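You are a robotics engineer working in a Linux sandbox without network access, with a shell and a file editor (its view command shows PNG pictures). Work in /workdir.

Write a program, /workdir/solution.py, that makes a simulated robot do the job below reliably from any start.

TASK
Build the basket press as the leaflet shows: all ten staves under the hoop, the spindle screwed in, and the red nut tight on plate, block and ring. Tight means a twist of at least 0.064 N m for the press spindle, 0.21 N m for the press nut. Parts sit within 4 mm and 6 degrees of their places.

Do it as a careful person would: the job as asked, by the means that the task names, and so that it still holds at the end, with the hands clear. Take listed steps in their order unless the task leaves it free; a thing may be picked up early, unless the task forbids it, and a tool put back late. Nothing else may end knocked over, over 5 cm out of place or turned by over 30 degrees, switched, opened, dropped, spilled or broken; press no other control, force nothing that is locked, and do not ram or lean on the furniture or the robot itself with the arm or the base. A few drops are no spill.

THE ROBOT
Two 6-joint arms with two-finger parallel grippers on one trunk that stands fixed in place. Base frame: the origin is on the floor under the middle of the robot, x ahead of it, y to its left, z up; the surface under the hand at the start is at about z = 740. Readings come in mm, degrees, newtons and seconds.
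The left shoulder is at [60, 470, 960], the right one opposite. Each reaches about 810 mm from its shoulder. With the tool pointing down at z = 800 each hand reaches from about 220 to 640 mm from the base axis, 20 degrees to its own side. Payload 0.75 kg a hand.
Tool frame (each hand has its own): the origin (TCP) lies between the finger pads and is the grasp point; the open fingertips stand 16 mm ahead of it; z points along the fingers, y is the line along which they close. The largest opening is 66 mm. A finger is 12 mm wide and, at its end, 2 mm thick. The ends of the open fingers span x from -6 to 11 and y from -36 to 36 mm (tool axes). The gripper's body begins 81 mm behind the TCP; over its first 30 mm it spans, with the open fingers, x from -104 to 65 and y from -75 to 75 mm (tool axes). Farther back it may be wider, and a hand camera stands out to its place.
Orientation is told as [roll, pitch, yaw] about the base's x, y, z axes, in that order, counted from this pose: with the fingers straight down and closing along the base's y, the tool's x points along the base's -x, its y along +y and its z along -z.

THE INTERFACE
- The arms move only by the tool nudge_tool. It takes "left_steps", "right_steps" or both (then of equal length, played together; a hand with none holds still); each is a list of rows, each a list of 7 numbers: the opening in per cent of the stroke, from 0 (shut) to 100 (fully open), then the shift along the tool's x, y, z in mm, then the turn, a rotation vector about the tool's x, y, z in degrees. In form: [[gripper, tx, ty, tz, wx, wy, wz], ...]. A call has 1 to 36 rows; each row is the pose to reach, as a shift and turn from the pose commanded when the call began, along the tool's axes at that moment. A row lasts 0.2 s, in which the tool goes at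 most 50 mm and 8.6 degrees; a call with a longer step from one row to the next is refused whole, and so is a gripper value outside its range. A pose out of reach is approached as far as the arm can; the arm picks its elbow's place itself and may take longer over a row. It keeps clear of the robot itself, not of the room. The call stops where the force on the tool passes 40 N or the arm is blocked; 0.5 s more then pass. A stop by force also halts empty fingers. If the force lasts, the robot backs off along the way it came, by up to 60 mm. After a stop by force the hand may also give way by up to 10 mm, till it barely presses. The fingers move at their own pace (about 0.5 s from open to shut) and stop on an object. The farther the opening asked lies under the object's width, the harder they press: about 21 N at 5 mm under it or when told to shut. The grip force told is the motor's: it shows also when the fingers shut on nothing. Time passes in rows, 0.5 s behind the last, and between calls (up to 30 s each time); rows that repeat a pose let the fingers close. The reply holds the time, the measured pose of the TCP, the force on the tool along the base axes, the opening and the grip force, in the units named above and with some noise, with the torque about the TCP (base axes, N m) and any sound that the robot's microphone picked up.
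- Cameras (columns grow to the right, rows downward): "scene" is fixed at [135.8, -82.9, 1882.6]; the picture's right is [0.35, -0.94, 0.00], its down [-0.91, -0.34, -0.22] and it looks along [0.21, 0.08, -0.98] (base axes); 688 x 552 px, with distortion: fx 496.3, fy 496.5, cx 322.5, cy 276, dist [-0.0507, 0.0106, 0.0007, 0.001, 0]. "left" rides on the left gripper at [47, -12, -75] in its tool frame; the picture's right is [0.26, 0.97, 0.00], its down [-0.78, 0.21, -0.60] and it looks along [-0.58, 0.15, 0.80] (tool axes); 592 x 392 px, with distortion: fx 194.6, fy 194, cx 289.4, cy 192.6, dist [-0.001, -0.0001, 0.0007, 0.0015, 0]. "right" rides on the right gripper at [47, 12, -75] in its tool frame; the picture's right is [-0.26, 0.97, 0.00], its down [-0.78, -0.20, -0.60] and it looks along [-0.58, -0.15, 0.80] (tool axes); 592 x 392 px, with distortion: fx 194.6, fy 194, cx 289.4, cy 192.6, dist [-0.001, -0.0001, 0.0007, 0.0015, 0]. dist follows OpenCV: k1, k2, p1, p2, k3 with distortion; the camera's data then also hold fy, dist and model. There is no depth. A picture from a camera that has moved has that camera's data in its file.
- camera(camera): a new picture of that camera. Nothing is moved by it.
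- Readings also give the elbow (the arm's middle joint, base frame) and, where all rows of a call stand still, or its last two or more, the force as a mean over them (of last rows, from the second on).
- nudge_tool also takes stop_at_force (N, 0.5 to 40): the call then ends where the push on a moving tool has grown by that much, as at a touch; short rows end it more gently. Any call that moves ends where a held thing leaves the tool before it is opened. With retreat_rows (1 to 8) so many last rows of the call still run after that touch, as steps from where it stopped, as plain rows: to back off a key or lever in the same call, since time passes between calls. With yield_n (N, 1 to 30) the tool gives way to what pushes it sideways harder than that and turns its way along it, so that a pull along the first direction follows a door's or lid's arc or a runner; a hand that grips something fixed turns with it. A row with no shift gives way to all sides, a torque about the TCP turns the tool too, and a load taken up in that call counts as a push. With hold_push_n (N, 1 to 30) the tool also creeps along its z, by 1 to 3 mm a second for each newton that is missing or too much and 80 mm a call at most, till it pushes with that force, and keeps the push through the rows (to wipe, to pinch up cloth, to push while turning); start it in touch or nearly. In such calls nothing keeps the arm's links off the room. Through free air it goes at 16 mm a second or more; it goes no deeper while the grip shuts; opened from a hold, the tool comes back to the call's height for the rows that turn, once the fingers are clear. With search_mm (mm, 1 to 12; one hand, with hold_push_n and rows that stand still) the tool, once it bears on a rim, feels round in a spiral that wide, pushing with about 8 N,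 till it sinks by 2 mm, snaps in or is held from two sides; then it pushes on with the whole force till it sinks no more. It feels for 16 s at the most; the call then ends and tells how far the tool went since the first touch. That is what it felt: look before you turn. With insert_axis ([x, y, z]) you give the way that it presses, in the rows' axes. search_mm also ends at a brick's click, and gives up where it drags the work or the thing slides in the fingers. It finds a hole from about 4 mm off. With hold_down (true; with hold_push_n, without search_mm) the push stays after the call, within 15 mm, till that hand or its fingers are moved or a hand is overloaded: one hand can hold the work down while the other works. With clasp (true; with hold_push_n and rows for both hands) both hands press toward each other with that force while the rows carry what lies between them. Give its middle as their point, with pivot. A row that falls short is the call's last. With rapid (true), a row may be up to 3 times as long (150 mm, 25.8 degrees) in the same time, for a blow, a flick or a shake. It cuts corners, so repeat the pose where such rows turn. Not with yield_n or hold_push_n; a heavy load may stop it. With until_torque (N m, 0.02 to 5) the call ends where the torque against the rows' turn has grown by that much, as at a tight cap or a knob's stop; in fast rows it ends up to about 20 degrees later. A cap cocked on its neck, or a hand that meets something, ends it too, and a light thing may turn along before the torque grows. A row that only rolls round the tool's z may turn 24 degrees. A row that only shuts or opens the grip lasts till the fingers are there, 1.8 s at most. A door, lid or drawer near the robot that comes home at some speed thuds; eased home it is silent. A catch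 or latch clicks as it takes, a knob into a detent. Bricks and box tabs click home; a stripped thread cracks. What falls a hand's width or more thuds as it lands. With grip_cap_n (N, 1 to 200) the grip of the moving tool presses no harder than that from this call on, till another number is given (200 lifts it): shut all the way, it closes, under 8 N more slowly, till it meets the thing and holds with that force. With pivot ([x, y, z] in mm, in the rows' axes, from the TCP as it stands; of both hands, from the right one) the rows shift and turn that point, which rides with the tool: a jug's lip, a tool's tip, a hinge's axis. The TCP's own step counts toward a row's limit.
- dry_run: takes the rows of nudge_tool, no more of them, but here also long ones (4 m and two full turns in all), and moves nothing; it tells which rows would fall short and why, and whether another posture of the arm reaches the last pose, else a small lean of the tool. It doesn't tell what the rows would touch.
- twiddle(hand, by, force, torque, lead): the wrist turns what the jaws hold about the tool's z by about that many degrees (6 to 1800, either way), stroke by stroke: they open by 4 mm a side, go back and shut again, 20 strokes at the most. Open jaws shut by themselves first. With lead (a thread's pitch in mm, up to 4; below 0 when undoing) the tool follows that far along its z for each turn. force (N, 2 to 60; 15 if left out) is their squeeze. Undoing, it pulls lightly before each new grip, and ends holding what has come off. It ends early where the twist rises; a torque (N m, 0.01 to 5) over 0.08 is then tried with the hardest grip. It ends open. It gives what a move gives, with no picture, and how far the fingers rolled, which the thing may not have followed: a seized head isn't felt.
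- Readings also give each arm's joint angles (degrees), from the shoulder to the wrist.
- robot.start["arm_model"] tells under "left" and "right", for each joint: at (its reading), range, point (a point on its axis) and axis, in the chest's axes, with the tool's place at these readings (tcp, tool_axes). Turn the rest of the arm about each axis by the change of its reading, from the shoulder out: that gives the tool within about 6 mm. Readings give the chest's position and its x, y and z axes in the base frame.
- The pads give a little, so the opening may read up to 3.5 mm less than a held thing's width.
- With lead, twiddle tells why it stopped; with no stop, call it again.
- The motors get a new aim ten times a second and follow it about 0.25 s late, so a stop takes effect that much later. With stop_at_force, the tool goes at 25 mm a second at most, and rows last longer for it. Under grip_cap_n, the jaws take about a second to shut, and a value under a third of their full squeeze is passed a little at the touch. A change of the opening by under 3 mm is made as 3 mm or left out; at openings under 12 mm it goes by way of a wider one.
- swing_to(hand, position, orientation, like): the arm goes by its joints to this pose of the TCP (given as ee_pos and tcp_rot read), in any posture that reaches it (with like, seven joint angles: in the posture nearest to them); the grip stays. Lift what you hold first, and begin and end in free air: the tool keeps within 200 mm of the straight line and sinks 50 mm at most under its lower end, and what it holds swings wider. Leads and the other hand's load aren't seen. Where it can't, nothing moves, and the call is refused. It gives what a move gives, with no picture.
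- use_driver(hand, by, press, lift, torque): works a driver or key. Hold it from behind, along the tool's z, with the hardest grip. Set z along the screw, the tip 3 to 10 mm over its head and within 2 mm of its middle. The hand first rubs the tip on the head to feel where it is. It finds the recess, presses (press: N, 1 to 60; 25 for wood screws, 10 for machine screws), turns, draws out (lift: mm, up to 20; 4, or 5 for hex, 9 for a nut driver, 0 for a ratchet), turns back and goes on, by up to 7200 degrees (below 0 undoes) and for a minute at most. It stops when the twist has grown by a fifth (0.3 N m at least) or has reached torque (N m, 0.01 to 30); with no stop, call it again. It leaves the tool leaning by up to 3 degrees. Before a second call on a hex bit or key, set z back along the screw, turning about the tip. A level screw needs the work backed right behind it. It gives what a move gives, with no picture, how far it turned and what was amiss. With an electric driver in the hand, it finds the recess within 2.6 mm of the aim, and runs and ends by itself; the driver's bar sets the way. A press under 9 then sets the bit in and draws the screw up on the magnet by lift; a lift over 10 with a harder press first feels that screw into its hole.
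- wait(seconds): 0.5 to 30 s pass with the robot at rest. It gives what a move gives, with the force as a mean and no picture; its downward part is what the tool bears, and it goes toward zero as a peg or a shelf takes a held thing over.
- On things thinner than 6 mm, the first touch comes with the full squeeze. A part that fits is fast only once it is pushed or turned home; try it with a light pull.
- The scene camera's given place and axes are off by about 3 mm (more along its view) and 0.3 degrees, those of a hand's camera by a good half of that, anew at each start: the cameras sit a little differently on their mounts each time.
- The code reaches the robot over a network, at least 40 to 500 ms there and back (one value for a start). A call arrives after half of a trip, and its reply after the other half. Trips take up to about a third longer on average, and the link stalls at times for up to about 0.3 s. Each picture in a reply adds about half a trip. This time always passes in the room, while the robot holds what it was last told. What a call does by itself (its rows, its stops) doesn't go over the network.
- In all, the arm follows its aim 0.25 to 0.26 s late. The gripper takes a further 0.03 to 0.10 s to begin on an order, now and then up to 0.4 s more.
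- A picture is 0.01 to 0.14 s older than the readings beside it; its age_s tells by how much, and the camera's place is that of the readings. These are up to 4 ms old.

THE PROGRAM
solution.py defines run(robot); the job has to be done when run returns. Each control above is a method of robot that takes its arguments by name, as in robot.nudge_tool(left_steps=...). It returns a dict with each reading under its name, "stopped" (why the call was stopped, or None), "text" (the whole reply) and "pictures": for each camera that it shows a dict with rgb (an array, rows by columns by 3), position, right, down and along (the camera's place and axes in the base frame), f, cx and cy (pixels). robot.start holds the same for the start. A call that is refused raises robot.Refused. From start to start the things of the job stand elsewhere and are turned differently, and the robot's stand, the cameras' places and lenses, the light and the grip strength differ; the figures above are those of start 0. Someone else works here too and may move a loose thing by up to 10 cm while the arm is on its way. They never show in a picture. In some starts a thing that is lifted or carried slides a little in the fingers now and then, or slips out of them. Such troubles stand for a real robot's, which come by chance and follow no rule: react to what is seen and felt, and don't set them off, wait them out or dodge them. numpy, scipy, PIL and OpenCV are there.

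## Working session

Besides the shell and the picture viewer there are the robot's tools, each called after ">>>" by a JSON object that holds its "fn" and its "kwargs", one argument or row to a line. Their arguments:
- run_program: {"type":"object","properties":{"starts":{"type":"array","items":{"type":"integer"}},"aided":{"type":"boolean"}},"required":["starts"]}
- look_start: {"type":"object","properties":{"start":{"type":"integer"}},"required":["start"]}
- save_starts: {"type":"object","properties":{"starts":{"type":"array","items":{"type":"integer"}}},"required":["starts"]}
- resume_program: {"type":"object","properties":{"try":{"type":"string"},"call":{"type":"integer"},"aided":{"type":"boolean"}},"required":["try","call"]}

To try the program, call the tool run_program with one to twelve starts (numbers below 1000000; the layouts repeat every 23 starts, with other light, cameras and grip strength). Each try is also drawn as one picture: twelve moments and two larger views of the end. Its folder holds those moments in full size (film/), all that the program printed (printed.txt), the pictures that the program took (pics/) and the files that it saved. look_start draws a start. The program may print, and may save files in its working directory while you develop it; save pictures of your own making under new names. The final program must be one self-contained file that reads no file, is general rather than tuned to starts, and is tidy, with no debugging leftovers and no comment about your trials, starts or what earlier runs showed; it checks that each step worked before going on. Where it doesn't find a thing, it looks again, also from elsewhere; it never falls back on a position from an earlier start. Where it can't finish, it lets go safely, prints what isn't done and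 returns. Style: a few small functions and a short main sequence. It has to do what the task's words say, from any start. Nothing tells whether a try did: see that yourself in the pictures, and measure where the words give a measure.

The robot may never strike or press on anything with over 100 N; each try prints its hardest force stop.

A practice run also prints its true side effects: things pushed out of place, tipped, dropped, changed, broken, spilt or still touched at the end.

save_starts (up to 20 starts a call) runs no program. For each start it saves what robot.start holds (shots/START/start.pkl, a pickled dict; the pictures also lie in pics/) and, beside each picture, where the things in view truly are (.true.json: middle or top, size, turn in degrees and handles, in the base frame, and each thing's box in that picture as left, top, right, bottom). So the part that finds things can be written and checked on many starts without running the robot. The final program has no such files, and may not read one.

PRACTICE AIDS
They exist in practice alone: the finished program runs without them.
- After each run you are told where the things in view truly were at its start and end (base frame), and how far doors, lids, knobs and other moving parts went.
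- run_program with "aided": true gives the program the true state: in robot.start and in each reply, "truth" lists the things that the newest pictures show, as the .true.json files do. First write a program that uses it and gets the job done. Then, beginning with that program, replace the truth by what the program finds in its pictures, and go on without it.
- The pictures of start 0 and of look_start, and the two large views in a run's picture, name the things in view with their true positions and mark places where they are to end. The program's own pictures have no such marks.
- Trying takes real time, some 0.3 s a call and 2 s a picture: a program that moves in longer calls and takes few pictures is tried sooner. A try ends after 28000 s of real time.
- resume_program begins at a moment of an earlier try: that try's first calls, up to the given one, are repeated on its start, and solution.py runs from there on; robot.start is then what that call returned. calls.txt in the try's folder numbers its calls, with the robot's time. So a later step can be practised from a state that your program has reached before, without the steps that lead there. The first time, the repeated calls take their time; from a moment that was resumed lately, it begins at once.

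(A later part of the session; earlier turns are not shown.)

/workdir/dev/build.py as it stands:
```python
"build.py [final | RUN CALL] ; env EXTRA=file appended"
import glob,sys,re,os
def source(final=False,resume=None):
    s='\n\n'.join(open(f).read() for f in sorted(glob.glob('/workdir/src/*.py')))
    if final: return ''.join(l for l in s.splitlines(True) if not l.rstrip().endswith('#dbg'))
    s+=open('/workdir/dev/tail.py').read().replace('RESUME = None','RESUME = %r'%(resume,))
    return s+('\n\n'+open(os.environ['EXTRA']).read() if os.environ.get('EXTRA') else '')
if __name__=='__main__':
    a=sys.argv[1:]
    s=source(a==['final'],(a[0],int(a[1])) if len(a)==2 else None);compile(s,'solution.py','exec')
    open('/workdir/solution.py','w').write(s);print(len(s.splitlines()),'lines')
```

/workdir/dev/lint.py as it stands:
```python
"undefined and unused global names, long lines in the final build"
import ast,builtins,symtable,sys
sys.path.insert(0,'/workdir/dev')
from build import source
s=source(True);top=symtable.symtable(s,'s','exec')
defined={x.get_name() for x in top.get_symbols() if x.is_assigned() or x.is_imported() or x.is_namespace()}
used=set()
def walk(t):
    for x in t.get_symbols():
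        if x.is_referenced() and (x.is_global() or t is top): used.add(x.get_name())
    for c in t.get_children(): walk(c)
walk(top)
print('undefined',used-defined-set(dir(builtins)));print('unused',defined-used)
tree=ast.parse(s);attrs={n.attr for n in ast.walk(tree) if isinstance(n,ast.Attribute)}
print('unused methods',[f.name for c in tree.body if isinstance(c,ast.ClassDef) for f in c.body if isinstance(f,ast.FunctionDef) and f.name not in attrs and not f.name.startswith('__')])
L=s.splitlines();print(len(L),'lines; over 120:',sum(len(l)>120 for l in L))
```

```bash
cd /workdir; for s in 1 24 47; do echo == $s; grep "plan\|sides\|gripped\|in hand\|INJECT\|TROUBLE\|placed\|shown" runs/071_start$s/o.txt | cut -c1-170; done; grep -B8 -m1 TROUBLE runs/071_start1/o.txt | cut -c1-150
```

```text
== 1
  45 TROUBLE the nut is not where it was t=185 cpu=68
  90   sides [276.1 306.5 753. ] [-0.  0.  1.] -2.9799362808980647e-05 TRUE [274. 308. 753.] yaw 164 tilt 0 (mine [ 2.1 -1.5  0. ])
 102   gripped 29.4 miss [ 0.7 -0.4  0. ] [ 0.8  0.5 -0.1]
 105   in hand [ 0.6 -0.   0.4  0.1 -0.5  0. ] TRUE [296. 290. 782.] yaw 164 tilt 0 (mine [4.4 1.3 0.2])
 118   gripped 10.2 miss [ 0.4  0.  -0.5] [ 1.9  0.8 -0.1]
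 125   in hand [ 0.4  0.  -0.5  0.   0.8 -0. ] TRUE [379.  15. 905.] yaw 47 tilt 92 (mine [ 1.7  0.9 -1.5])
 140 INJECT [362.7 -67.1 747.5] [ 0. -1.  0.]
 142 TROUBLE injected t=435 cpu=103
 198   sides [359.9 -65.5 755. ] [-0.  1. -0.] 0.15643944729430836 TRUE [359. -68. 755.] yaw 180 tilt 90 (mine [ 0.9  2.5 -0. ])
 198 plan R5/w10/t30/z18/d0 True [ 0.2 -1.  -0. ] t=632 cpu=149
 210   gripped 10.2 miss [-0.6 -0.4 -1. ] [-0.4 -0.2  0.7]
 214   in hand [-0.6  0.  -1.   0.  -0.2  0. ] TRUE [356. -65. 799.] yaw 172 tilt 91 (mine [1.5 0.6 0.1])
 216 plan L3/w30/t40/z24/d1 False [ 0. -0.  1.] t=688 cpu=153
 229   gripped 29.4 miss [-0.   0.4 -0.1] [ 0.9  0.1 -0.3]
 235   in hand [-0.5  0.1  0.6  0.2  0.5 -0.3] TRUE [376.   0. 897.] yaw -27 tilt 7 (mine [ 0.2 -1.4 -1.4])
 267   placed [ 2.8 -3.4 -1.   0.  -0.   2.3] TRUE [ 294. -145.  753.] yaw 3 tilt 0 (mine [ 2.6  2.2 -1. ])
== 24
  54   gripped 28.2 miss [-0.6 -0.1  0. ] [-0.9  0.4  0.1]
  57   in hand [-2.1 -0.4  0.9 -0.3  0.5  0.3] TRUE [328. 278. 779.] yaw 163 tilt 1 (mine [ 2.  -1.1 -0.3])
  72   gripped 10.0 miss [ 0.2 -0.4 -0.2] [-0.9 -0.1 -1.7]
  79   in hand [ 0.2  0.  -0.2  0.  -0.1 -0. ] TRUE [376.  16. 903.] yaw -110 tilt 92 (mine [ 3.2 -0.5 -1.5])
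  95 INJECT [361.8 -67.3 749.7] [ 0. -1.  0.]
  97 TROUBLE injected t=268 cpu=62
 152   sides [358.1 -66.5 755. ] [-0.1  1.   0. ] 7.477557980844719e-06 TRUE [357. -68. 755.] yaw 0 tilt 90 (mine [ 1.1  1.5 -0. ])
 152 plan R5/w10/t30/z18/d0 True [ 0. -1.  0.] t=452 cpu=105
 164   gripped 9.6 miss [ 0.8 -0.2  0.3] [ 1.3 -0.2  1.2]
 166 TROUBLE the nut slipped from the fingers t=495 cpu=109
 221   sides [343.5 -97.9 753. ] [-0.  0.  1.] 0.0002705790613173482 TRUE [341. -98. 753.] yaw 96 tilt 0 (mine [ 2.5  0.1 -0. ])
 221 plan L9/w30/t30/z24/d1 False [ 0. -0.  1.] t=680 cpu=154
 232   gripped 29.4 miss [-1.2 -0.1 -1.3] [-0.  -0.3 -0. ]
 237   in hand [-1.9  0.  -1.  -0.  -1.   0.1] TRUE [340. -95. 792.] yaw 92 tilt 2 (mine [ 4.8 -0.4 -1.6])
 258   placed [-4.1  0.6 -0.   0.  -0.  -3.8] TRUE [358. 246. 753.] yaw -154 tilt 0 (mine [ 3.5  0.1 -0. ])
== 47
  51   gripped 28.3 miss [ 0.1 -0.2  0.6] [ 0.3 -0.2 -0.1]
  54   in hand [ 0.5 -0.2  0.6 -0.1 -0.6 -0.1] TRUE [330. 279. 781.] yaw 163 tilt 2 (mine [ 0.9 -2.8 -0.3])
  71   gripped 10.1 miss [-0.6 -0.4  0.1] [0.7 0.3 0.9]
  78   in hand [-2.5  1.4  2.4  1.7  0.1  2.1] TRUE [376.  14. 903.] yaw 148 tilt 87 (mine [ 2.5 -0.2 -1.7])
  96 INJECT [366.6 -70.3 748.2] [-0. -1.  0.]
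  98 TROUBLE injected t=280 cpu=80
 160   sides [364.8 -68.1 755. ] [-1.  -0.1 -0. ] 0.15644329208202173 TRUE [363. -70. 755.] yaw 91 tilt 90 (mine [ 1.8  1.9 -0. ])
 160 plan L6/w10/t30/z18/d0 True [ 0.2 -1.  -0. ] t=495 cpu=128
 172   gripped 10.1 miss [-0.3  0.4 -0.5] [-0.8 -0.9  0.6]
 176   in hand [-0.3  0.  -0.5  0.  -0.9  0. ] TRUE [361. -65. 795.] yaw 100 tilt 89 (mine [ 2.8 -0.2 -0.4])
 177 plan R1/w30/t20/z23/d1 False [-0. -0.  1.] t=547 cpu=162
 191   gripped 29.5 miss [ 0.   0.9 -0. ] [ 0.6 -0.2  0. ]
 198   in hand [-1.   0.7 -0.5  0.4  0.2  0.2] TRUE [372.   0. 890.] yaw -148 tilt 1 (mine [ 0.7  3.8 -1.6])
 221   placed [-2.   1.1 -1.  -0.  -0.   1.1] TRUE [356. -67. 753.] yaw 46 tilt 0 (mine [ 3.3 -0.8 -1. ])
 221 plan L3/w30/t30/z24/d1 False [ 0. -0.  1.] t=657 cpu=177
 235   gripped 29.3 miss [-0.4 -0.4 -0.9] [-1.1 -0.8 -1.5]
 238   in hand [ 0.3 -0.1 -0.3 -0.1 -1.3  0.1] TRUE [354. -64. 790.] yaw 46 tilt 1 (mine [ 3.8 -1.3 -0.9])
 256   placed [-2.3  3.4 -0.   0.  -0.  -0.8] TRUE [358. 250. 753.] yaw 165 tilt 0 (mine [-1.9 -1.3 -0. ])
  38   calibrated [  77.4   48.9   63.2  -61.4   67.1 -143.1] [ 0.8  1.5 -0.2  0.1  0.1  0.4]
  38   doubt [1.  1.3 1.5] 42
  41     fit base 19 0.68* 0.68 r41:0.69/527
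  41   calibrated [ 33.   21.3 122.7 121.4  28.3 -86.4] [ 0.8  0.1  0.2 -0.  -0.   0.2]
  42 STEP ['nut'] t=172 cpu=63
  43   approach left [ 0.  0. 50.]
  45     fit base 18 0.71* 0.74 l45:0.85/33
  45     fit nut 1 0.00* 0.00 0.00 l45:0.00/78
  45 TROUBLE the nut is not where it was t=185 cpu=68
```

```bash
cd /workdir; export OMP_NUM_THREADS=1 OPENBLAS_NUM_THREADS=1; python3 dev/lint.py; python3 dev/build.py final; grep -n -i "dbg\|say(\|truth\|trial\|inject\|pickle\|open(\|traceback" solution.py; python3 -c "
import solution; print(list(solution.STEPS))"; diff /tmp/final_1.py solution.py; cp solution.py /tmp/final_2.py; cp -r src /tmp/src_bak_19
```

```text
undefined set()
unused {'run'}
unused methods []
2479 lines; over 120: 0
2479 lines
['finding the parts', 'the first five staves', 'the other five staves', 'the hoop', 'centring the hoop', 'starting the spindle', 'screwing the spindle in', 'the plate', 'the block', 'the ring', 'starting the nut', 'tightening the nut', 'the last look']
1070c1070,1075
< PASSING_GRIPS = family(13.4, 30, 58, 68, -6, tilts=(70, 80))      # these leave the spindle's top to the other hand
---
> PASSING_GRIPS = {                 # these leave the part's top to the other hand
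>     'spindle': family(13.4, 30, 58, 68, -6, tilts=(70, 80)),
>     'stave': [g._replace(cost=g.cost + 30) for g in lying(10, 24, 28, [10]) + lying(28, 38, 10, [10], 90)],
>     'nut': [Grip(pose(rot(0, roll), (-28, 0, 17.5)) @ pinch(turn, radians(30) * cos(turn), -5, 0), 10, 22, turn)
>             for roll, turn in product((pi / 2, -pi / 2), (0, pi))],
> }
1390,1401c1395,1406
<     """Of the two ways round that the spindle may lie, takes that in which the stub at its foot shows best."""
<     eyes = [(view, view.last.eye) for view in views if view.fit([spindle], commit=False)]
< 
<     def sharpness(rest):
<         spindle.rest, total = rest, 0
<         for view, eye in eyes:
<             middles, uv = view.visible(spindle, eye, view.occluders())
<             stub = uv[tf(inv(spindle.pose()), middles)[:, 2] < 9.5]
<             if len(stub):
<                 step = view.contrast(stub, normals(stub), 1)[1][:, 1:-1].max(1)
<                 total += np.mean(step / (step + 4))
<         return total
---
>     """Takes the spindle to lie that way round, and so far along, that its shoulders and ends show best."""
>     T, steps = spindle.pose(), 0
>     axis = tf(T, np.outer(range(-12, 159), UP))
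>     for view in views:
>         eye, screens = view.eye(), [screen for screen in view.occluders() if screen[2] is not spindle]
>         strip = axis[:, None] + np.outer(range(-4, 5), unit(np.cross(T[:3, 2], eye[:3, 3] - T[:3, 3])))
>         step = norm(np.gradient(view.sample(view.project(strip, eye)), axis=0), axis=2).mean(1)
>         steps += step / (step + 12) * view.in_sight(axis, eye, screens)
> 
>     def match(way, shift):
>         profile = steps[::way][shift + 12:]
>         return profile[[0, 9, 73, 146]].sum() - profile[14:66].mean()
1403c1408,1409
<     spindle.rest = max([spindle.rest, spindle.rest @ pose(rot(0, pi), 2 * spindle.body.middle)], key=sharpness)
---
>     way, shift = max(product((1, -1), range(-12, 13)), key=lambda choice: match(*choice))
>     spindle.rest = spindle.rest @ (overturned('spindle') if way < 0 else np.eye(4)) @ pose(p=shift * UP)
1580a1587
> HIGH_OFFER = Offer(None, flat(380, 0, 880), evenly(12), 0, (0,))
1878c1885
<         low = PASSING_GRIPS if spindle.upright() else [grip for grip in grips if grip.tool[2, 3] < 75]
---
>         low = PASSING_GRIPS['spindle'] if spindle.upright() else [grip for grip in grips if grip.tool[2, 3] < 75]
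1893,1894d1899
<     if not grips or kind == 'spindle' and len(arms) < 2:
<         return plan, end
1896c1901
<         return spindle_move(cell, things[0], grips, seat, plan)
---
>         return spindle_move(cell, things[0], grips, seat, plan) if grips and len(arms) > 1 else (plan, end)
1898c1903
<     if plan.cost > 12 and choose(cell, [], seat, GRIPS[kind], cell.arms).cost < least:
---
>     if grips and plan.cost > 12 and choose(cell, [], seat, GRIPS[kind], cell.arms).cost < least:
1903a1909,1910
>     if not plan.arm and len(arms) > 1 and not things[0].upright():
>         return choose(cell, things[:1], HIGH_OFFER, PASSING_GRIPS.get(kind, []), arms), HIGH_OFFER
1992,1993c1999,2000
<         ends = [best_end(cell, arm, seat, tool) for seat in table_spots(cell, thing.kind)]
<         if not any(end.poses for end in ends):
---
>         ends = [end for seat in table_spots(cell, thing.kind) if (end := best_end(cell, arm, seat, tool)).poses]
>         if not ends:
1995c2002
<         low, high = min(ends, key=lambda end: end.cost).poses
---
>         low, high = min(ends, key=lambda end: end.cost + abs(end.poses[0][1, 3]) / 15).poses      # it may roll
2028,2031c2035,2039
< def redness(views, points):
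<     """The share of these points that look red in pictures that have just been fitted."""
<     colours = np.vstack([view.sample(view.project(points, view.last.eye)[None])[0] for view in views])
<     return np.mean(colours[:, 0] > 1.4 * colours[:, 1])
---
> def redness(views, nut, points):
>     """The share of these points of the nut that look red in the pictures that show it."""
>     colours = np.array([view.sample(view.project(tf(nut.pose(), points), view.last.eye)[None])[0]
>                         for view in views if view.fit([nut], commit=False)])
>     return np.mean(colours[..., 0] > 1.4 * colours[..., 1]) if len(colours) else 0
2041c2049
<             share = redness([view for view in views if view.fit([thing], 1)], tf(thing.pose(), thing.body.cloud))
---
>             share = redness(views, thing, thing.body.cloud)
2062,2066c2070,2084
<     """Of the two ways up that the nut may stand, takes that in which its wings cover most red in new pictures."""
<     views = [view for view in look_around(cell, nut.middle()) if view.fit([nut], .3)]
<     wings, other = nut.body.cloud[abs(nut.body.cloud[:, 0]) > 18], nut.pose() @ overturned('nut')
<     if views and redness(views, tf(other, wings)) > redness(views, tf(nut.pose(), wings)) + .03:
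<         nut.put(other, ON_TABLE)
---
>     """Finds out in new pictures whether the nut stands or lies on its side, and then which face is its top."""
>     views, spot = look_around(cell, nut.middle()), flat(*nut.middle()[:2], TABLE, heading(nut.pose()[:3, 0]))
>     sides = [spot @ pose(rot(1, radians(lean)) @ rot(0, roll), 15 * UP) @ pose(p=-15 * UP)
>              for lean, roll in product((0, 9, -9), (pi / 2, -pi / 2))]
>     belief, x, P = cell.belief, cell.belief.x, cell.belief.P
> 
>     def merit(T):
>         belief.x, belief.P = x, P
>         nut.put(T, ON_TABLE, None, spot)
>         return fit_all(views, [nut]) + redness(views, nut, nut.body.cloud)
> 
>     merit(max([nut.pose(), spot, *sides], key=merit))
>     wings = nut.body.cloud[abs(nut.body.cloud[:, 0]) > 18]
>     if redness(views, nut, tf(overturned('nut'), wings)) > redness(views, nut, wings) + .03:
>         nut.rest = nut.rest @ overturned('nut')
```

>>> {"fn": "run_program", "kwargs": {
  "starts": [192,193,194,195,196,197,198,199,200,201]
}}

```text
start 192: the program ran to its end; ended at 2287 s after 1131 calls; force stops 0; side effects: none; picture: runs/072_start192/film.png
truly, at the start (base frame, mm): oak stave middle [495.0, 265.0, 800.0], turned -83.0 degrees; oak stave middle [500.0, 224.0, 800.0], turned -83.0 degrees; oak stave middle [505.0, 182.0, 800.0], turned -83.0 degrees; oak stave middle [510.0, 140.0, 800.0], turned -83.0 degrees; oak stave middle [515.0, 98.0, 800.0], turned -83.0 degrees; oak stave middle [575.0, 275.0, 800.0], turned -83.0 degrees; oak stave middle [579.0, 233.0, 800.0], turned -83.0 degrees; oak stave middle [584.0, 191.0, 800.0], turned -83.0 degrees; oak stave middle [589.0, 149.0, 800.0], turned -83.0 degrees; oak stave middle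 [594.0, 108.0, 800.0], turned -83.0 degrees; basket hoop middle [394.0, -242.0, 749.0], turned 88.0 degrees; press plate middle [569.0, -210.0, 784.0], turned -63.0 degrees; pressure block middle [738.0, -337.0, 751.0], turned -97.0 degrees; thrust ring middle [430.0, -423.0, 745.0], turned 3.0 degrees; press spindle middle [558.0, -356.0, 819.0], turned -119.0 degrees; press nut middle [376.0, -96.0, 753.0], turned 8.0 degrees
truly, at the end (base frame, mm): oak stave middle [499.0, -98.0, 832.0], turned 125.0 degrees; oak stave middle [591.0, -99.0, 832.0], turned -127.0 degrees; oak stave middle [488.0, -65.0, 832.0], turned -90.0 degrees; oak stave middle [527.0, -120.0, 832.0], turned 162.0 degrees; oak stave middle [563.0, -11.0, 832.0], turned -18.0 degrees; oak stave middle [527.0, -10.0, 832.0], turned -162.0 degrees; oak stave middle [602.0, -65.0, 832.0], turned -90.0 degrees; oak stave middle [592.0, -31.0, 832.0], turned -53.0 degrees; oak stave middle [499.0, -31.0, 832.0], turned -126.0 degrees; basket hoop middle [545.0, -65.0, 876.0], turned -117.0 degrees; press plate middle [545.0, -65.0, 826.0], turned -49.0 degrees; pressure block middle [545.0, -65.0, 881.0], turned -110.0 degrees; thrust ring middle [544.0, -65.0, 897.0], turned -59.0 degrees; press nut middle [545.0, -65.0, 915.0], turned -48.0 degrees; spindle holder middle [554.0, -356.0, 760.0], turned -119.0 degrees
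The press is built.

start 193: the program ran to its end; ended at 1971 s after 994 calls; force stops 1, the hardest at 40 N; side effects: none; picture: runs/072_start193/film.png
truly, at the start (base frame, mm): oak stave middle [559.0, 413.0, 800.0], turned -100.0 degrees; oak stave middle [552.0, 371.0, 800.0], turned -100.0 degrees; oak stave middle [545.0, 330.0, 800.0], turned -100.0 degrees; oak stave middle [537.0, 289.0, 800.0], turned -100.0 degrees; oak stave middle [530.0, 247.0, 800.0], turned -100.0 degrees; oak stave middle [638.0, 399.0, 800.0], turned -100.0 degrees; oak stave middle [631.0, 357.0, 800.0], turned -100.0 degrees; oak stave middle [623.0, 316.0, 800.0], turned -100.0 degrees; oak stave middle [616.0, 275.0, 800.0], turned -100.0 degrees; oak stave middle [609.0, 233.0, 800.0], turned -100.0 degrees; basket hoop middle [317.0, -43.0, 749.0], turned 76.0 degrees; press plate middle [577.0, -118.0, 784.0], turned 110.0 degrees; pressure block middle [632.0, -424.0, 751.0], turned 170.0 degrees; thrust ring middle [525.0, -259.0, 745.0], turned 130.0 degrees; press spindle middle [682.0, -234.0, 819.0], turned -102.0 degrees; press nut middle [318.0, 161.0, 753.0], turned -3.0 degrees
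truly, at the end (base frame, mm): oak stave middle [600.0, 35.0, 832.0], turned 90.0 degrees; oak stave middle [563.0, 89.0, 832.0], turned -18.0 degrees; oak stave middle [592.0, 69.0, 832.0], turned 126.0 degrees; oak stave middle [527.0, 90.0, 832.0], turned -162.0 degrees; oak stave middle [498.0, 69.0, 832.0], turned -126.0 degrees; oak stave middle [591.0, 2.0, 832.0], turned 54.0 degrees; oak stave middle [563.0, -19.0, 832.0], turned 18.0 degrees; oak stave middle [489.0, 35.0, 832.0], turned -90.0 degrees; oak stave middle [527.0, -20.0, 832.0], turned -18.0 degrees; oak stave middle [498.0, 1.0, 832.0], turned -54.0 degrees; basket hoop middle [544.0, 36.0, 876.0], turned 117.0 degrees; press plate middle [544.0, 35.0, 826.0], turned 66.0 degrees; pressure block middle [544.0, 35.0, 881.0], turned 152.0 degrees; thrust ring middle [545.0, 35.0, 897.0], turned 68.0 degrees; press nut middle [545.0, 35.0, 915.0], turned -104.0 degrees; pressure gauge middle [468.0, 520.0, 790.0], turned -90.0 degrees
The press is built.

start 194: the program ran to its end; ended at 2399 s after 1125 calls; force stops 0; side effects: none; picture: runs/072_start194/film.png
truly, at the start (base frame, mm): oak stave middle [520.0, 455.0, 800.0], turned -104.0 degrees; oak stave middle [510.0, 415.0, 800.0], turned -104.0 degrees; oak stave middle [499.0, 374.0, 800.0], turned -104.0 degrees; oak stave middle [489.0, 333.0, 800.0], turned -104.0 degrees; oak stave middle [479.0, 292.0, 800.0], turned -104.0 degrees; oak stave middle [597.0, 436.0, 800.0], turned -104.0 degrees; oak stave middle [587.0, 395.0, 800.0], turned -104.0 degrees; oak stave middle [577.0, 354.0, 800.0], turned -104.0 degrees; oak stave middle [567.0, 314.0, 800.0], turned -104.0 degrees; oak stave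 middle [557.0, 273.0, 800.0], turned -104.0 degrees; basket hoop middle [433.0, -112.0, 749.0], turned -7.0 degrees; press plate middle [603.0, -6.0, 784.0], turned 117.0 degrees; pressure block middle [630.0, -131.0, 751.0], turned -19.0 degrees; thrust ring middle [620.0, -286.0, 745.0], turned -144.0 degrees; press spindle middle [525.0, -250.0, 819.0], turned -103.0 degrees; press nut middle [308.0, 137.0, 753.0], turned -170.0 degrees
truly, at the end (base frame, mm): oak stave middle [599.0, 135.0, 832.0], turned -90.0 degrees; oak stave middle [563.0, 80.0, 832.0], turned 18.0 degrees; oak stave middle [487.0, 135.0, 832.0], turned -90.0 degrees; oak stave middle [498.0, 102.0, 832.0], turned -54.0 degrees; oak stave middle [527.0, 81.0, 832.0], turned 162.0 degrees; oak stave middle [498.0, 168.0, 832.0], turned 53.0 degrees; oak stave middle [527.0, 189.0, 832.0], turned 18.0 degrees; oak stave middle [592.0, 101.0, 832.0], turned -126.0 degrees; oak stave middle [563.0, 189.0, 832.0], turned 162.0 degrees; oak stave middle [592.0, 168.0, 832.0], turned 126.0 degrees; basket hoop middle [544.0, 133.0, 876.0], turned 48.0 degrees; press plate middle [545.0, 135.0, 826.0], turned 72.0 degrees; pressure block middle [544.0, 135.0, 881.0], turned -19.0 degrees; thrust ring middle [546.0, 135.0, 897.0], turned -26.0 degrees; press spindle middle [545.0, 135.0, 845.0], turned 151.0 degrees; press nut middle [545.0, 135.0, 915.0], turned -77.0 degrees
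Trouble with the hoop: stopped in row 6 (left hand): the arm was blocked; the commanded pose is now the measured one.
The press is built.

start 195: the program ran to its end; ended at 2733 s after 1153 calls; force stops 0; side effects: none; picture: runs/072_start195/film.png
truly, at the start (base frame, mm): oak stave middle [530.0, 280.0, 800.0], turned -92.0 degrees; oak stave middle [528.0, 238.0, 800.0], turned -92.0 degrees; oak stave middle [526.0, 196.0, 800.0], turned -92.0 degrees; oak stave middle [525.0, 154.0, 800.0], turned -92.0 degrees; oak stave middle [523.0, 112.0, 800.0], turned -92.0 degrees; oak stave middle [610.0, 277.0, 800.0], turned -92.0 degrees; oak stave middle [608.0, 235.0, 800.0], turned -92.0 degrees; oak stave middle [606.0, 193.0, 800.0], turned -92.0 degrees; oak stave middle [605.0, 151.0, 800.0], turned -92.0 degrees; oak stave middle [603.0, 109.0, 800.0], turned -92.0 degrees; basket hoop middle [320.0, -204.0, 749.0], turned -96.0 degrees; press plate middle [625.0, -204.0, 784.0], turned -12.0 degrees; pressure block middle [468.0, -286.0, 751.0], turned 175.0 degrees; thrust ring middle [520.0, -404.0, 745.0], turned 92.0 degrees; press spindle middle [642.0, -415.0, 819.0], turned -115.0 degrees; press nut middle [406.0, 108.0, 753.0], turned -10.0 degrees
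truly, at the end (base frame, mm): oak stave middle [488.0, -65.0, 832.0], turned 90.0 degrees; oak stave middle [602.0, -65.0, 832.0], turned -90.0 degrees; oak stave middle [527.0, -120.0, 832.0], turned 162.0 degrees; oak stave middle [563.0, -10.0, 832.0], turned -18.0 degrees; oak stave middle [563.0, -120.0, 832.0], turned -162.0 degrees; oak stave middle [498.0, -99.0, 832.0], turned -54.0 degrees; oak stave middle [592.0, -31.0, 832.0], turned -54.0 degrees; oak stave middle [528.0, -10.0, 832.0], turned -162.0 degrees; oak stave middle [591.0, -99.0, 832.0], turned -126.0 degrees; oak stave middle [498.0, -31.0, 832.0], turned -126.0 degrees; basket hoop middle [545.0, -65.0, 876.0], turned 100.0 degrees; press plate middle [545.0, -65.0, 826.0], turned 4.0 degrees; pressure block middle [545.0, -66.0, 881.0], turned -51.0 degrees; thrust ring middle [545.0, -65.0, 897.0], turned 16.0 degrees; press nut middle [545.0, -65.0, 915.0], turned -45.0 degrees; sight glass middle [545.0, 420.0, 787.0], turned -90.0 degrees
The press is built.

start 196: the program ran to its end; ended at 2228 s after 1117 calls; force stops 0; side effects: none; picture: runs/072_start196/film.png
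truly, at the start (base frame, mm): oak stave middle [484.0, 328.0, 800.0], turned -89.0 degrees; oak stave middle [485.0, 286.0, 800.0], turned -89.0 degrees; oak stave middle [486.0, 244.0, 800.0], turned -89.0 degrees; oak stave middle [487.0, 202.0, 800.0], turned -89.0 degrees; oak stave middle [488.0, 160.0, 800.0], turned -89.0 degrees; oak stave middle [564.0, 330.0, 800.0], turned -89.0 degrees; oak stave middle [565.0, 288.0, 800.0], turned -89.0 degrees; oak stave middle [566.0, 246.0, 800.0], turned -89.0 degrees; oak stave middle [567.0, 204.0, 800.0], turned -89.0 degrees; oak stave middle [568.0, 162.0, 800.0], turned -89.0 degrees; basket hoop middle [320.0, -114.0, 749.0], turned -176.0 degrees; press plate middle [552.0, -146.0, 784.0], turned 179.0 degrees; pressure block middle [688.0, -343.0, 751.0], turned -124.0 degrees; thrust ring middle [541.0, -275.0, 745.0], turned 160.0 degrees; press spindle middle [447.0, -354.0, 819.0], turned -94.0 degrees; press nut middle [368.0, 256.0, 753.0], turned 110.0 degrees
truly, at the end (base frame, mm): oak stave middle [498.0, 19.0, 832.0], turned -126.0 degrees; oak stave middle [603.0, -15.0, 832.0], turned 90.0 degrees; oak stave middle [487.0, -15.0, 832.0], turned 91.0 degrees; oak stave middle [527.0, -70.0, 832.0], turned -18.0 degrees; oak stave middle [563.0, -69.0, 832.0], turned -162.0 degrees; oak stave middle [498.0, -48.0, 832.0], turned -54.0 degrees; oak stave middle [527.0, 39.0, 832.0], turned 18.0 degrees; oak stave middle [591.0, -49.0, 832.0], turned -126.0 degrees; oak stave middle [591.0, 19.0, 832.0], turned -54.0 degrees; oak stave middle [563.0, 39.0, 832.0], turned -18.0 degrees; basket hoop middle [545.0, -14.0, 876.0], turned 79.0 degrees; press plate middle [545.0, -15.0, 826.0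], turned 165.0 degrees; pressure block middle [544.0, -15.0, 881.0], turned -124.0 degrees; thrust ring middle [545.0, -15.0, 897.0], turned -114.0 degrees; press nut middle [545.0, -15.0, 915.0], turned 36.0 degrees; pressure gauge middle [468.0, 470.0, 790.0], turned -90.0 degrees
Trouble with the hoop: the hoop is not where it was.
The press is built.

start 197: the program ran to its end; ended at 2146 s after 1102 calls; force stops 0; side effects: none; picture: runs/072_start197/film.png
truly, at the start (base frame, mm): oak stave middle [544.0, 390.0, 800.0], turned -98.0 degrees; oak stave middle [538.0, 348.0, 800.0], turned -98.0 degrees; oak stave middle [533.0, 306.0, 800.0], turned -98.0 degrees; oak stave middle [527.0, 265.0, 800.0], turned -98.0 degrees; oak stave middle [522.0, 223.0, 800.0], turned -98.0 degrees; oak stave middle [623.0, 379.0, 800.0], turned -98.0 degrees; oak stave middle [618.0, 338.0, 800.0], turned -98.0 degrees; oak stave middle [612.0, 296.0, 800.0], turned -98.0 degrees; oak stave middle [607.0, 254.0, 800.0], turned -98.0 degrees; oak stave middle [601.0, 213.0, 800.0], turned -98.0 degrees; basket hoop middle [396.0, -144.0, 749.0], turned -137.0 degrees; press plate middle [587.0, -142.0, 784.0], turned -71.0 degrees; pressure block middle [730.0, -330.0, 751.0], turned -62.0 degrees; thrust ring middle [409.0, -326.0, 745.0], turned 97.0 degrees; press spindle middle [514.0, -343.0, 819.0], turned -115.0 degrees; press nut middle [402.0, 143.0, 753.0], turned -129.0 degrees
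truly, at the end (base frame, mm): oak stave middle [590.0, 2.0, 832.0], turned 54.0 degrees; oak stave middle [563.0, 90.0, 832.0], turned 162.0 degrees; oak stave middle [589.0, 67.0, 832.0], turned 126.0 degrees; oak stave middle [528.0, 88.0, 832.0], turned -162.0 degrees; oak stave middle [599.0, 35.0, 832.0], turned -90.0 degrees; oak stave middle [499.0, 1.0, 832.0], turned -54.0 degrees; oak stave middle [562.0, -17.0, 832.0], turned -162.0 degrees; oak stave middle [499.0, 68.0, 832.0], turned -127.0 degrees; oak stave middle [527.0, -20.0, 832.0], turned -18.0 degrees; oak stave middle [487.0, 35.0, 832.0], turned -90.0 degrees; basket hoop middle [544.0, 35.0, 876.0], turned 147.0 degrees; press plate middle [545.0, 35.0, 826.0], turned -106.0 degrees; pressure block middle [545.0, 35.0, 881.0], turned -31.0 degrees; thrust ring middle [545.0, 35.0, 897.0], turned 28.0 degrees; press nut middle [545.0, 35.0, 915.0], turned -148.0 degrees; spindle holder middle [511.0, -344.0, 760.0], turned -115.0 degrees
The press is built.

start 198: the program ran to its end; ended at 2238 s after 1106 calls; force stops 1, the hardest at 40 N; side effects: none; picture: runs/072_start198/film.png
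truly, at the start (base frame, mm): oak stave middle [537.0, 375.0, 800.0], turned -80.0 degrees; oak stave middle [544.0, 333.0, 800.0], turned -80.0 degrees; oak stave middle [551.0, 292.0, 800.0], turned -80.0 degrees; oak stave middle [559.0, 251.0, 800.0], turned -80.0 degrees; oak stave middle [566.0, 209.0, 800.0], turned -80.0 degrees; oak stave middle [615.0, 389.0, 800.0], turned -80.0 degrees; oak stave middle [623.0, 347.0, 800.0], turned -80.0 degrees; oak stave middle [630.0, 306.0, 800.0], turned -80.0 degrees; oak stave middle [637.0, 264.0, 800.0], turned -80.0 degrees; oak stave middle [645.0, 223.0, 800.0], turned -80.0 degrees; basket hoop middle [514.0, -168.0, 749.0], turned -95.0 degrees; press plate middle [374.0, 71.0, 784.0], turned 126.0 degrees; pressure block middle [712.0, -236.0, 751.0], turned -56.0 degrees; thrust ring middle [399.0, -296.0, 745.0], turned -102.0 degrees; press spindle middle [540.0, -315.0, 819.0], turned -118.0 degrees; press nut middle [342.0, 221.0, 753.0], turned 179.0 degrees
truly, at the end (base frame, mm): oak stave middle [592.0, 69.0, 832.0], turned 126.0 degrees; oak stave middle [528.0, 88.0, 832.0], turned -162.0 degrees; oak stave middle [563.0, 90.0, 832.0], turned 162.0 degrees; oak stave middle [501.0, 68.0, 832.0], turned -126.0 degrees; oak stave middle [600.0, 35.0, 832.0], turned -90.0 degrees; oak stave middle [563.0, -19.0, 832.0], turned -162.0 degrees; oak stave middle [591.0, 1.0, 832.0], turned -126.0 degrees; oak stave middle [487.0, 35.0, 832.0], turned -90.0 degrees; oak stave middle [527.0, -20.0, 832.0], turned -18.0 degrees; oak stave middle [498.0, 2.0, 832.0], turned -54.0 degrees; basket hoop middle [544.0, 35.0, 876.0], turned 10.0 degrees; press plate middle [545.0, 35.0, 826.0],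 turned 32.0 degrees; pressure block middle [545.0, 35.0, 881.0], turned -30.0 degrees; thrust ring middle [545.0, 35.0, 897.0], turned 24.0 degrees; press nut middle [545.0, 35.0, 915.0], turned 53.0 degrees; pressure gauge middle [468.0, 520.0, 790.0], turned -90.0 degrees
Trouble with the hoop: the hoop slipped from the fingers.
The press is built.

start 199: the program ran to its end; ended at 3087 s after 1319 calls; force stops 0; side effects: none; picture: runs/072_start199/film.png
truly, at the start (base frame, mm): oak stave middle [583.0, 257.0, 800.0], turned -116.0 degrees; oak stave middle [565.0, 219.0, 800.0], turned -116.0 degrees; oak stave middle [546.0, 182.0, 800.0], turned -116.0 degrees; oak stave middle [527.0, 144.0, 800.0], turned -116.0 degrees; oak stave middle [509.0, 106.0, 800.0], turned -116.0 degrees; oak stave middle [655.0, 221.0, 800.0], turned -116.0 degrees; oak stave middle [636.0, 184.0, 800.0], turned -116.0 degrees; oak stave middle [618.0, 146.0, 800.0], turned -116.0 degrees; oak stave middle [599.0, 109.0, 800.0], turned -116.0 degrees; oak stave middle [580.0, 71.0, 800.0], turned -116.0 degrees; basket hoop middle [395.0, -466.0, 749.0], turned -155.0 degrees; press plate middle [372.0, -26.0, 784.0], turned 69.0 degrees; pressure block middle [617.0, -263.0, 751.0], turned -53.0 degrees; thrust ring middle [539.0, -328.0, 745.0], turned -10.0 degrees; press spindle middle [589.0, -408.0, 819.0], turned -77.0 degrees; press nut middle [338.0, 134.0, 753.0], turned -27.0 degrees
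truly, at the end (base frame, mm): oak stave middle [563.0, -11.0, 832.0], turned 162.0 degrees; oak stave middle [562.0, -118.0, 832.0], turned -162.0 degrees; oak stave middle [591.0, -99.0, 832.0], turned -126.0 degrees; oak stave middle [591.0, -31.0, 832.0], turned -54.0 degrees; oak stave middle [603.0, -65.0, 832.0], turned -90.0 degrees; oak stave middle [488.0, -65.0, 832.0], turned -90.0 degrees; oak stave middle [499.0, -31.0, 832.0], turned -126.0 degrees; oak stave middle [528.0, -117.0, 832.0], turned 162.0 degrees; oak stave middle [527.0, -10.0, 832.0], turned -162.0 degrees; oak stave middle [499.0, -99.0, 832.0], turned -54.0 degrees; basket hoop middle [544.0, -63.0, 876.0], turned -170.0 degrees; press plate middle [545.0, -65.0, 826.0], turned 77.0 degrees; pressure block middle [545.0, -65.0, 881.0], turned -68.0 degrees; thrust ring middle [544.0, -65.0, 897.0], turned -72.0 degrees; press nut middle [545.0, -65.0, 915.0], turned -69.0 degrees
Trouble with finding the parts: not found: plate.
Trouble with the hoop: the hoop slipped from the fingers.
The press is built.

start 200: the program ran to its end; ended at 2717 s after 1440 calls; force stops 0; side effects: none; picture: runs/072_start200/film.png
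truly, at the start (base frame, mm): oak stave middle [531.0, 294.0, 800.0], turned -84.0 degrees; oak stave middle [536.0, 252.0, 800.0], turned -84.0 degrees; oak stave middle [540.0, 210.0, 800.0], turned -84.0 degrees; oak stave middle [545.0, 169.0, 800.0], turned -84.0 degrees; oak stave middle [550.0, 127.0, 800.0], turned -84.0 degrees; oak stave middle [610.0, 303.0, 800.0], turned -84.0 degrees; oak stave middle [615.0, 261.0, 800.0], turned -84.0 degrees; oak stave middle [620.0, 219.0, 800.0], turned -84.0 degrees; oak stave middle [625.0, 178.0, 800.0], turned -84.0 degrees; oak stave middle [629.0, 136.0, 800.0], turned -84.0 degrees; basket hoop middle [349.0, -101.0, 749.0], turned -95.0 degrees; press plate middle [594.0, -206.0, 784.0], turned -31.0 degrees; pressure block middle [392.0, -308.0, 751.0], turned 25.0 degrees; thrust ring middle [691.0, -361.0, 745.0], turned 154.0 degrees; press spindle middle [590.0, -391.0, 819.0], turned -75.0 degrees; press nut middle [311.0, 95.0, 753.0], turned -74.0 degrees
truly, at the end (base frame, mm): oak stave middle [577.0, 39.0, 832.0], turned -162.0 degrees; oak stave middle [653.0, -14.0, 832.0], turned -92.0 degrees; oak stave middle [641.0, 19.0, 832.0], turned -54.0 degrees; oak stave middle [642.0, -48.0, 832.0], turned -127.0 degrees; oak stave middle [613.0, 40.0, 832.0], turned -18.0 degrees; oak stave middle [537.0, -15.0, 832.0], turned -90.0 degrees; oak stave middle [549.0, 19.0, 832.0], turned -127.0 degrees; oak stave middle [613.0, -69.0, 832.0], turned -162.0 degrees; oak stave middle [579.0, -67.0, 832.0], turned -18.0 degrees; oak stave middle [548.0, -49.0, 832.0], turned -54.0 degrees; basket hoop middle [596.0, -16.0, 876.0], turned 171.0 degrees; press plate middle [594.0, -15.0,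 826.0], turned 30.0 degrees; pressure block middle [594.0, -15.0, 881.0], turned 146.0 degrees; thrust ring middle [595.0, -15.0, 897.0], turned 153.0 degrees; press nut middle [595.0, -15.0, 915.0], turned -67.0 degrees; pressure gauge middle [518.0, 470.0, 790.0], turned -90.0 degrees
Trouble with starting the spindle: the spindle does not go into its place.
The press is built.

start 201: the program ran to its end; ended at 1990 s after 991 calls; force stops 0; side effects: none; picture: runs/072_start201/film.png
truly, at the start (base frame, mm): oak stave middle [504.0, 369.0, 800.0], turned -71.0 degrees; oak stave middle [518.0, 329.0, 800.0], turned -71.0 degrees; oak stave middle [532.0, 290.0, 800.0], turned -71.0 degrees; oak stave middle [545.0, 250.0, 800.0], turned -71.0 degrees; oak stave middle [559.0, 210.0, 800.0], turned -71.0 degrees; oak stave middle [580.0, 395.0, 800.0], turned -71.0 degrees; oak stave middle [594.0, 355.0, 800.0], turned -71.0 degrees; oak stave middle [607.0, 315.0, 800.0], turned -71.0 degrees; oak stave middle [621.0, 276.0, 800.0], turned -71.0 degrees; oak stave middle [635.0, 236.0, 800.0], turned -71.0 degrees; basket hoop middle [332.0, 24.0, 749.0], turned -152.0 degrees; press plate middle [533.0, -107.0, 784.0], turned -85.0 degrees; pressure block middle [697.0, -230.0, 751.0], turned 161.0 degrees; thrust ring middle [385.0, -218.0, 745.0], turned 172.0 degrees; press spindle middle [593.0, -274.0, 819.0], turned -69.0 degrees; press nut middle [276.0, 287.0, 753.0], turned 157.0 degrees
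truly, at the end (base frame, mm): oak stave middle [592.0, 119.0, 832.0], turned 126.0 degrees; oak stave middle [563.0, 140.0, 832.0], turned 162.0 degrees; oak stave middle [563.0, 31.0, 832.0], turned -162.0 degrees; oak stave middle [527.0, 140.0, 832.0], turned 18.0 degrees; oak stave middle [499.0, 119.0, 832.0], turned -126.0 degrees; oak stave middle [602.0, 86.0, 832.0], turned -90.0 degrees; oak stave middle [487.0, 85.0, 832.0], turned -91.0 degrees; oak stave middle [499.0, 51.0, 832.0], turned -54.0 degrees; oak stave middle [527.0, 30.0, 832.0], turned -18.0 degrees; oak stave middle [592.0, 51.0, 832.0], turned -126.0 degrees; basket hoop middle [546.0, 85.0, 876.0], turned -79.0 degrees; press plate middle [545.0, 85.0, 826.0], turned -12.0 degrees; pressure block middle [545.0, 85.0, 881.0], turned 162.0 degrees; thrust ring middle [545.0, 85.0, 897.0], turned -86.0 degrees; press spindle middle [545.0, 85.0, 845.0], turned 132.0 degrees; press nut middle [545.0, 85.0, 915.0], turned -136.0 degrees
The press is built.
```

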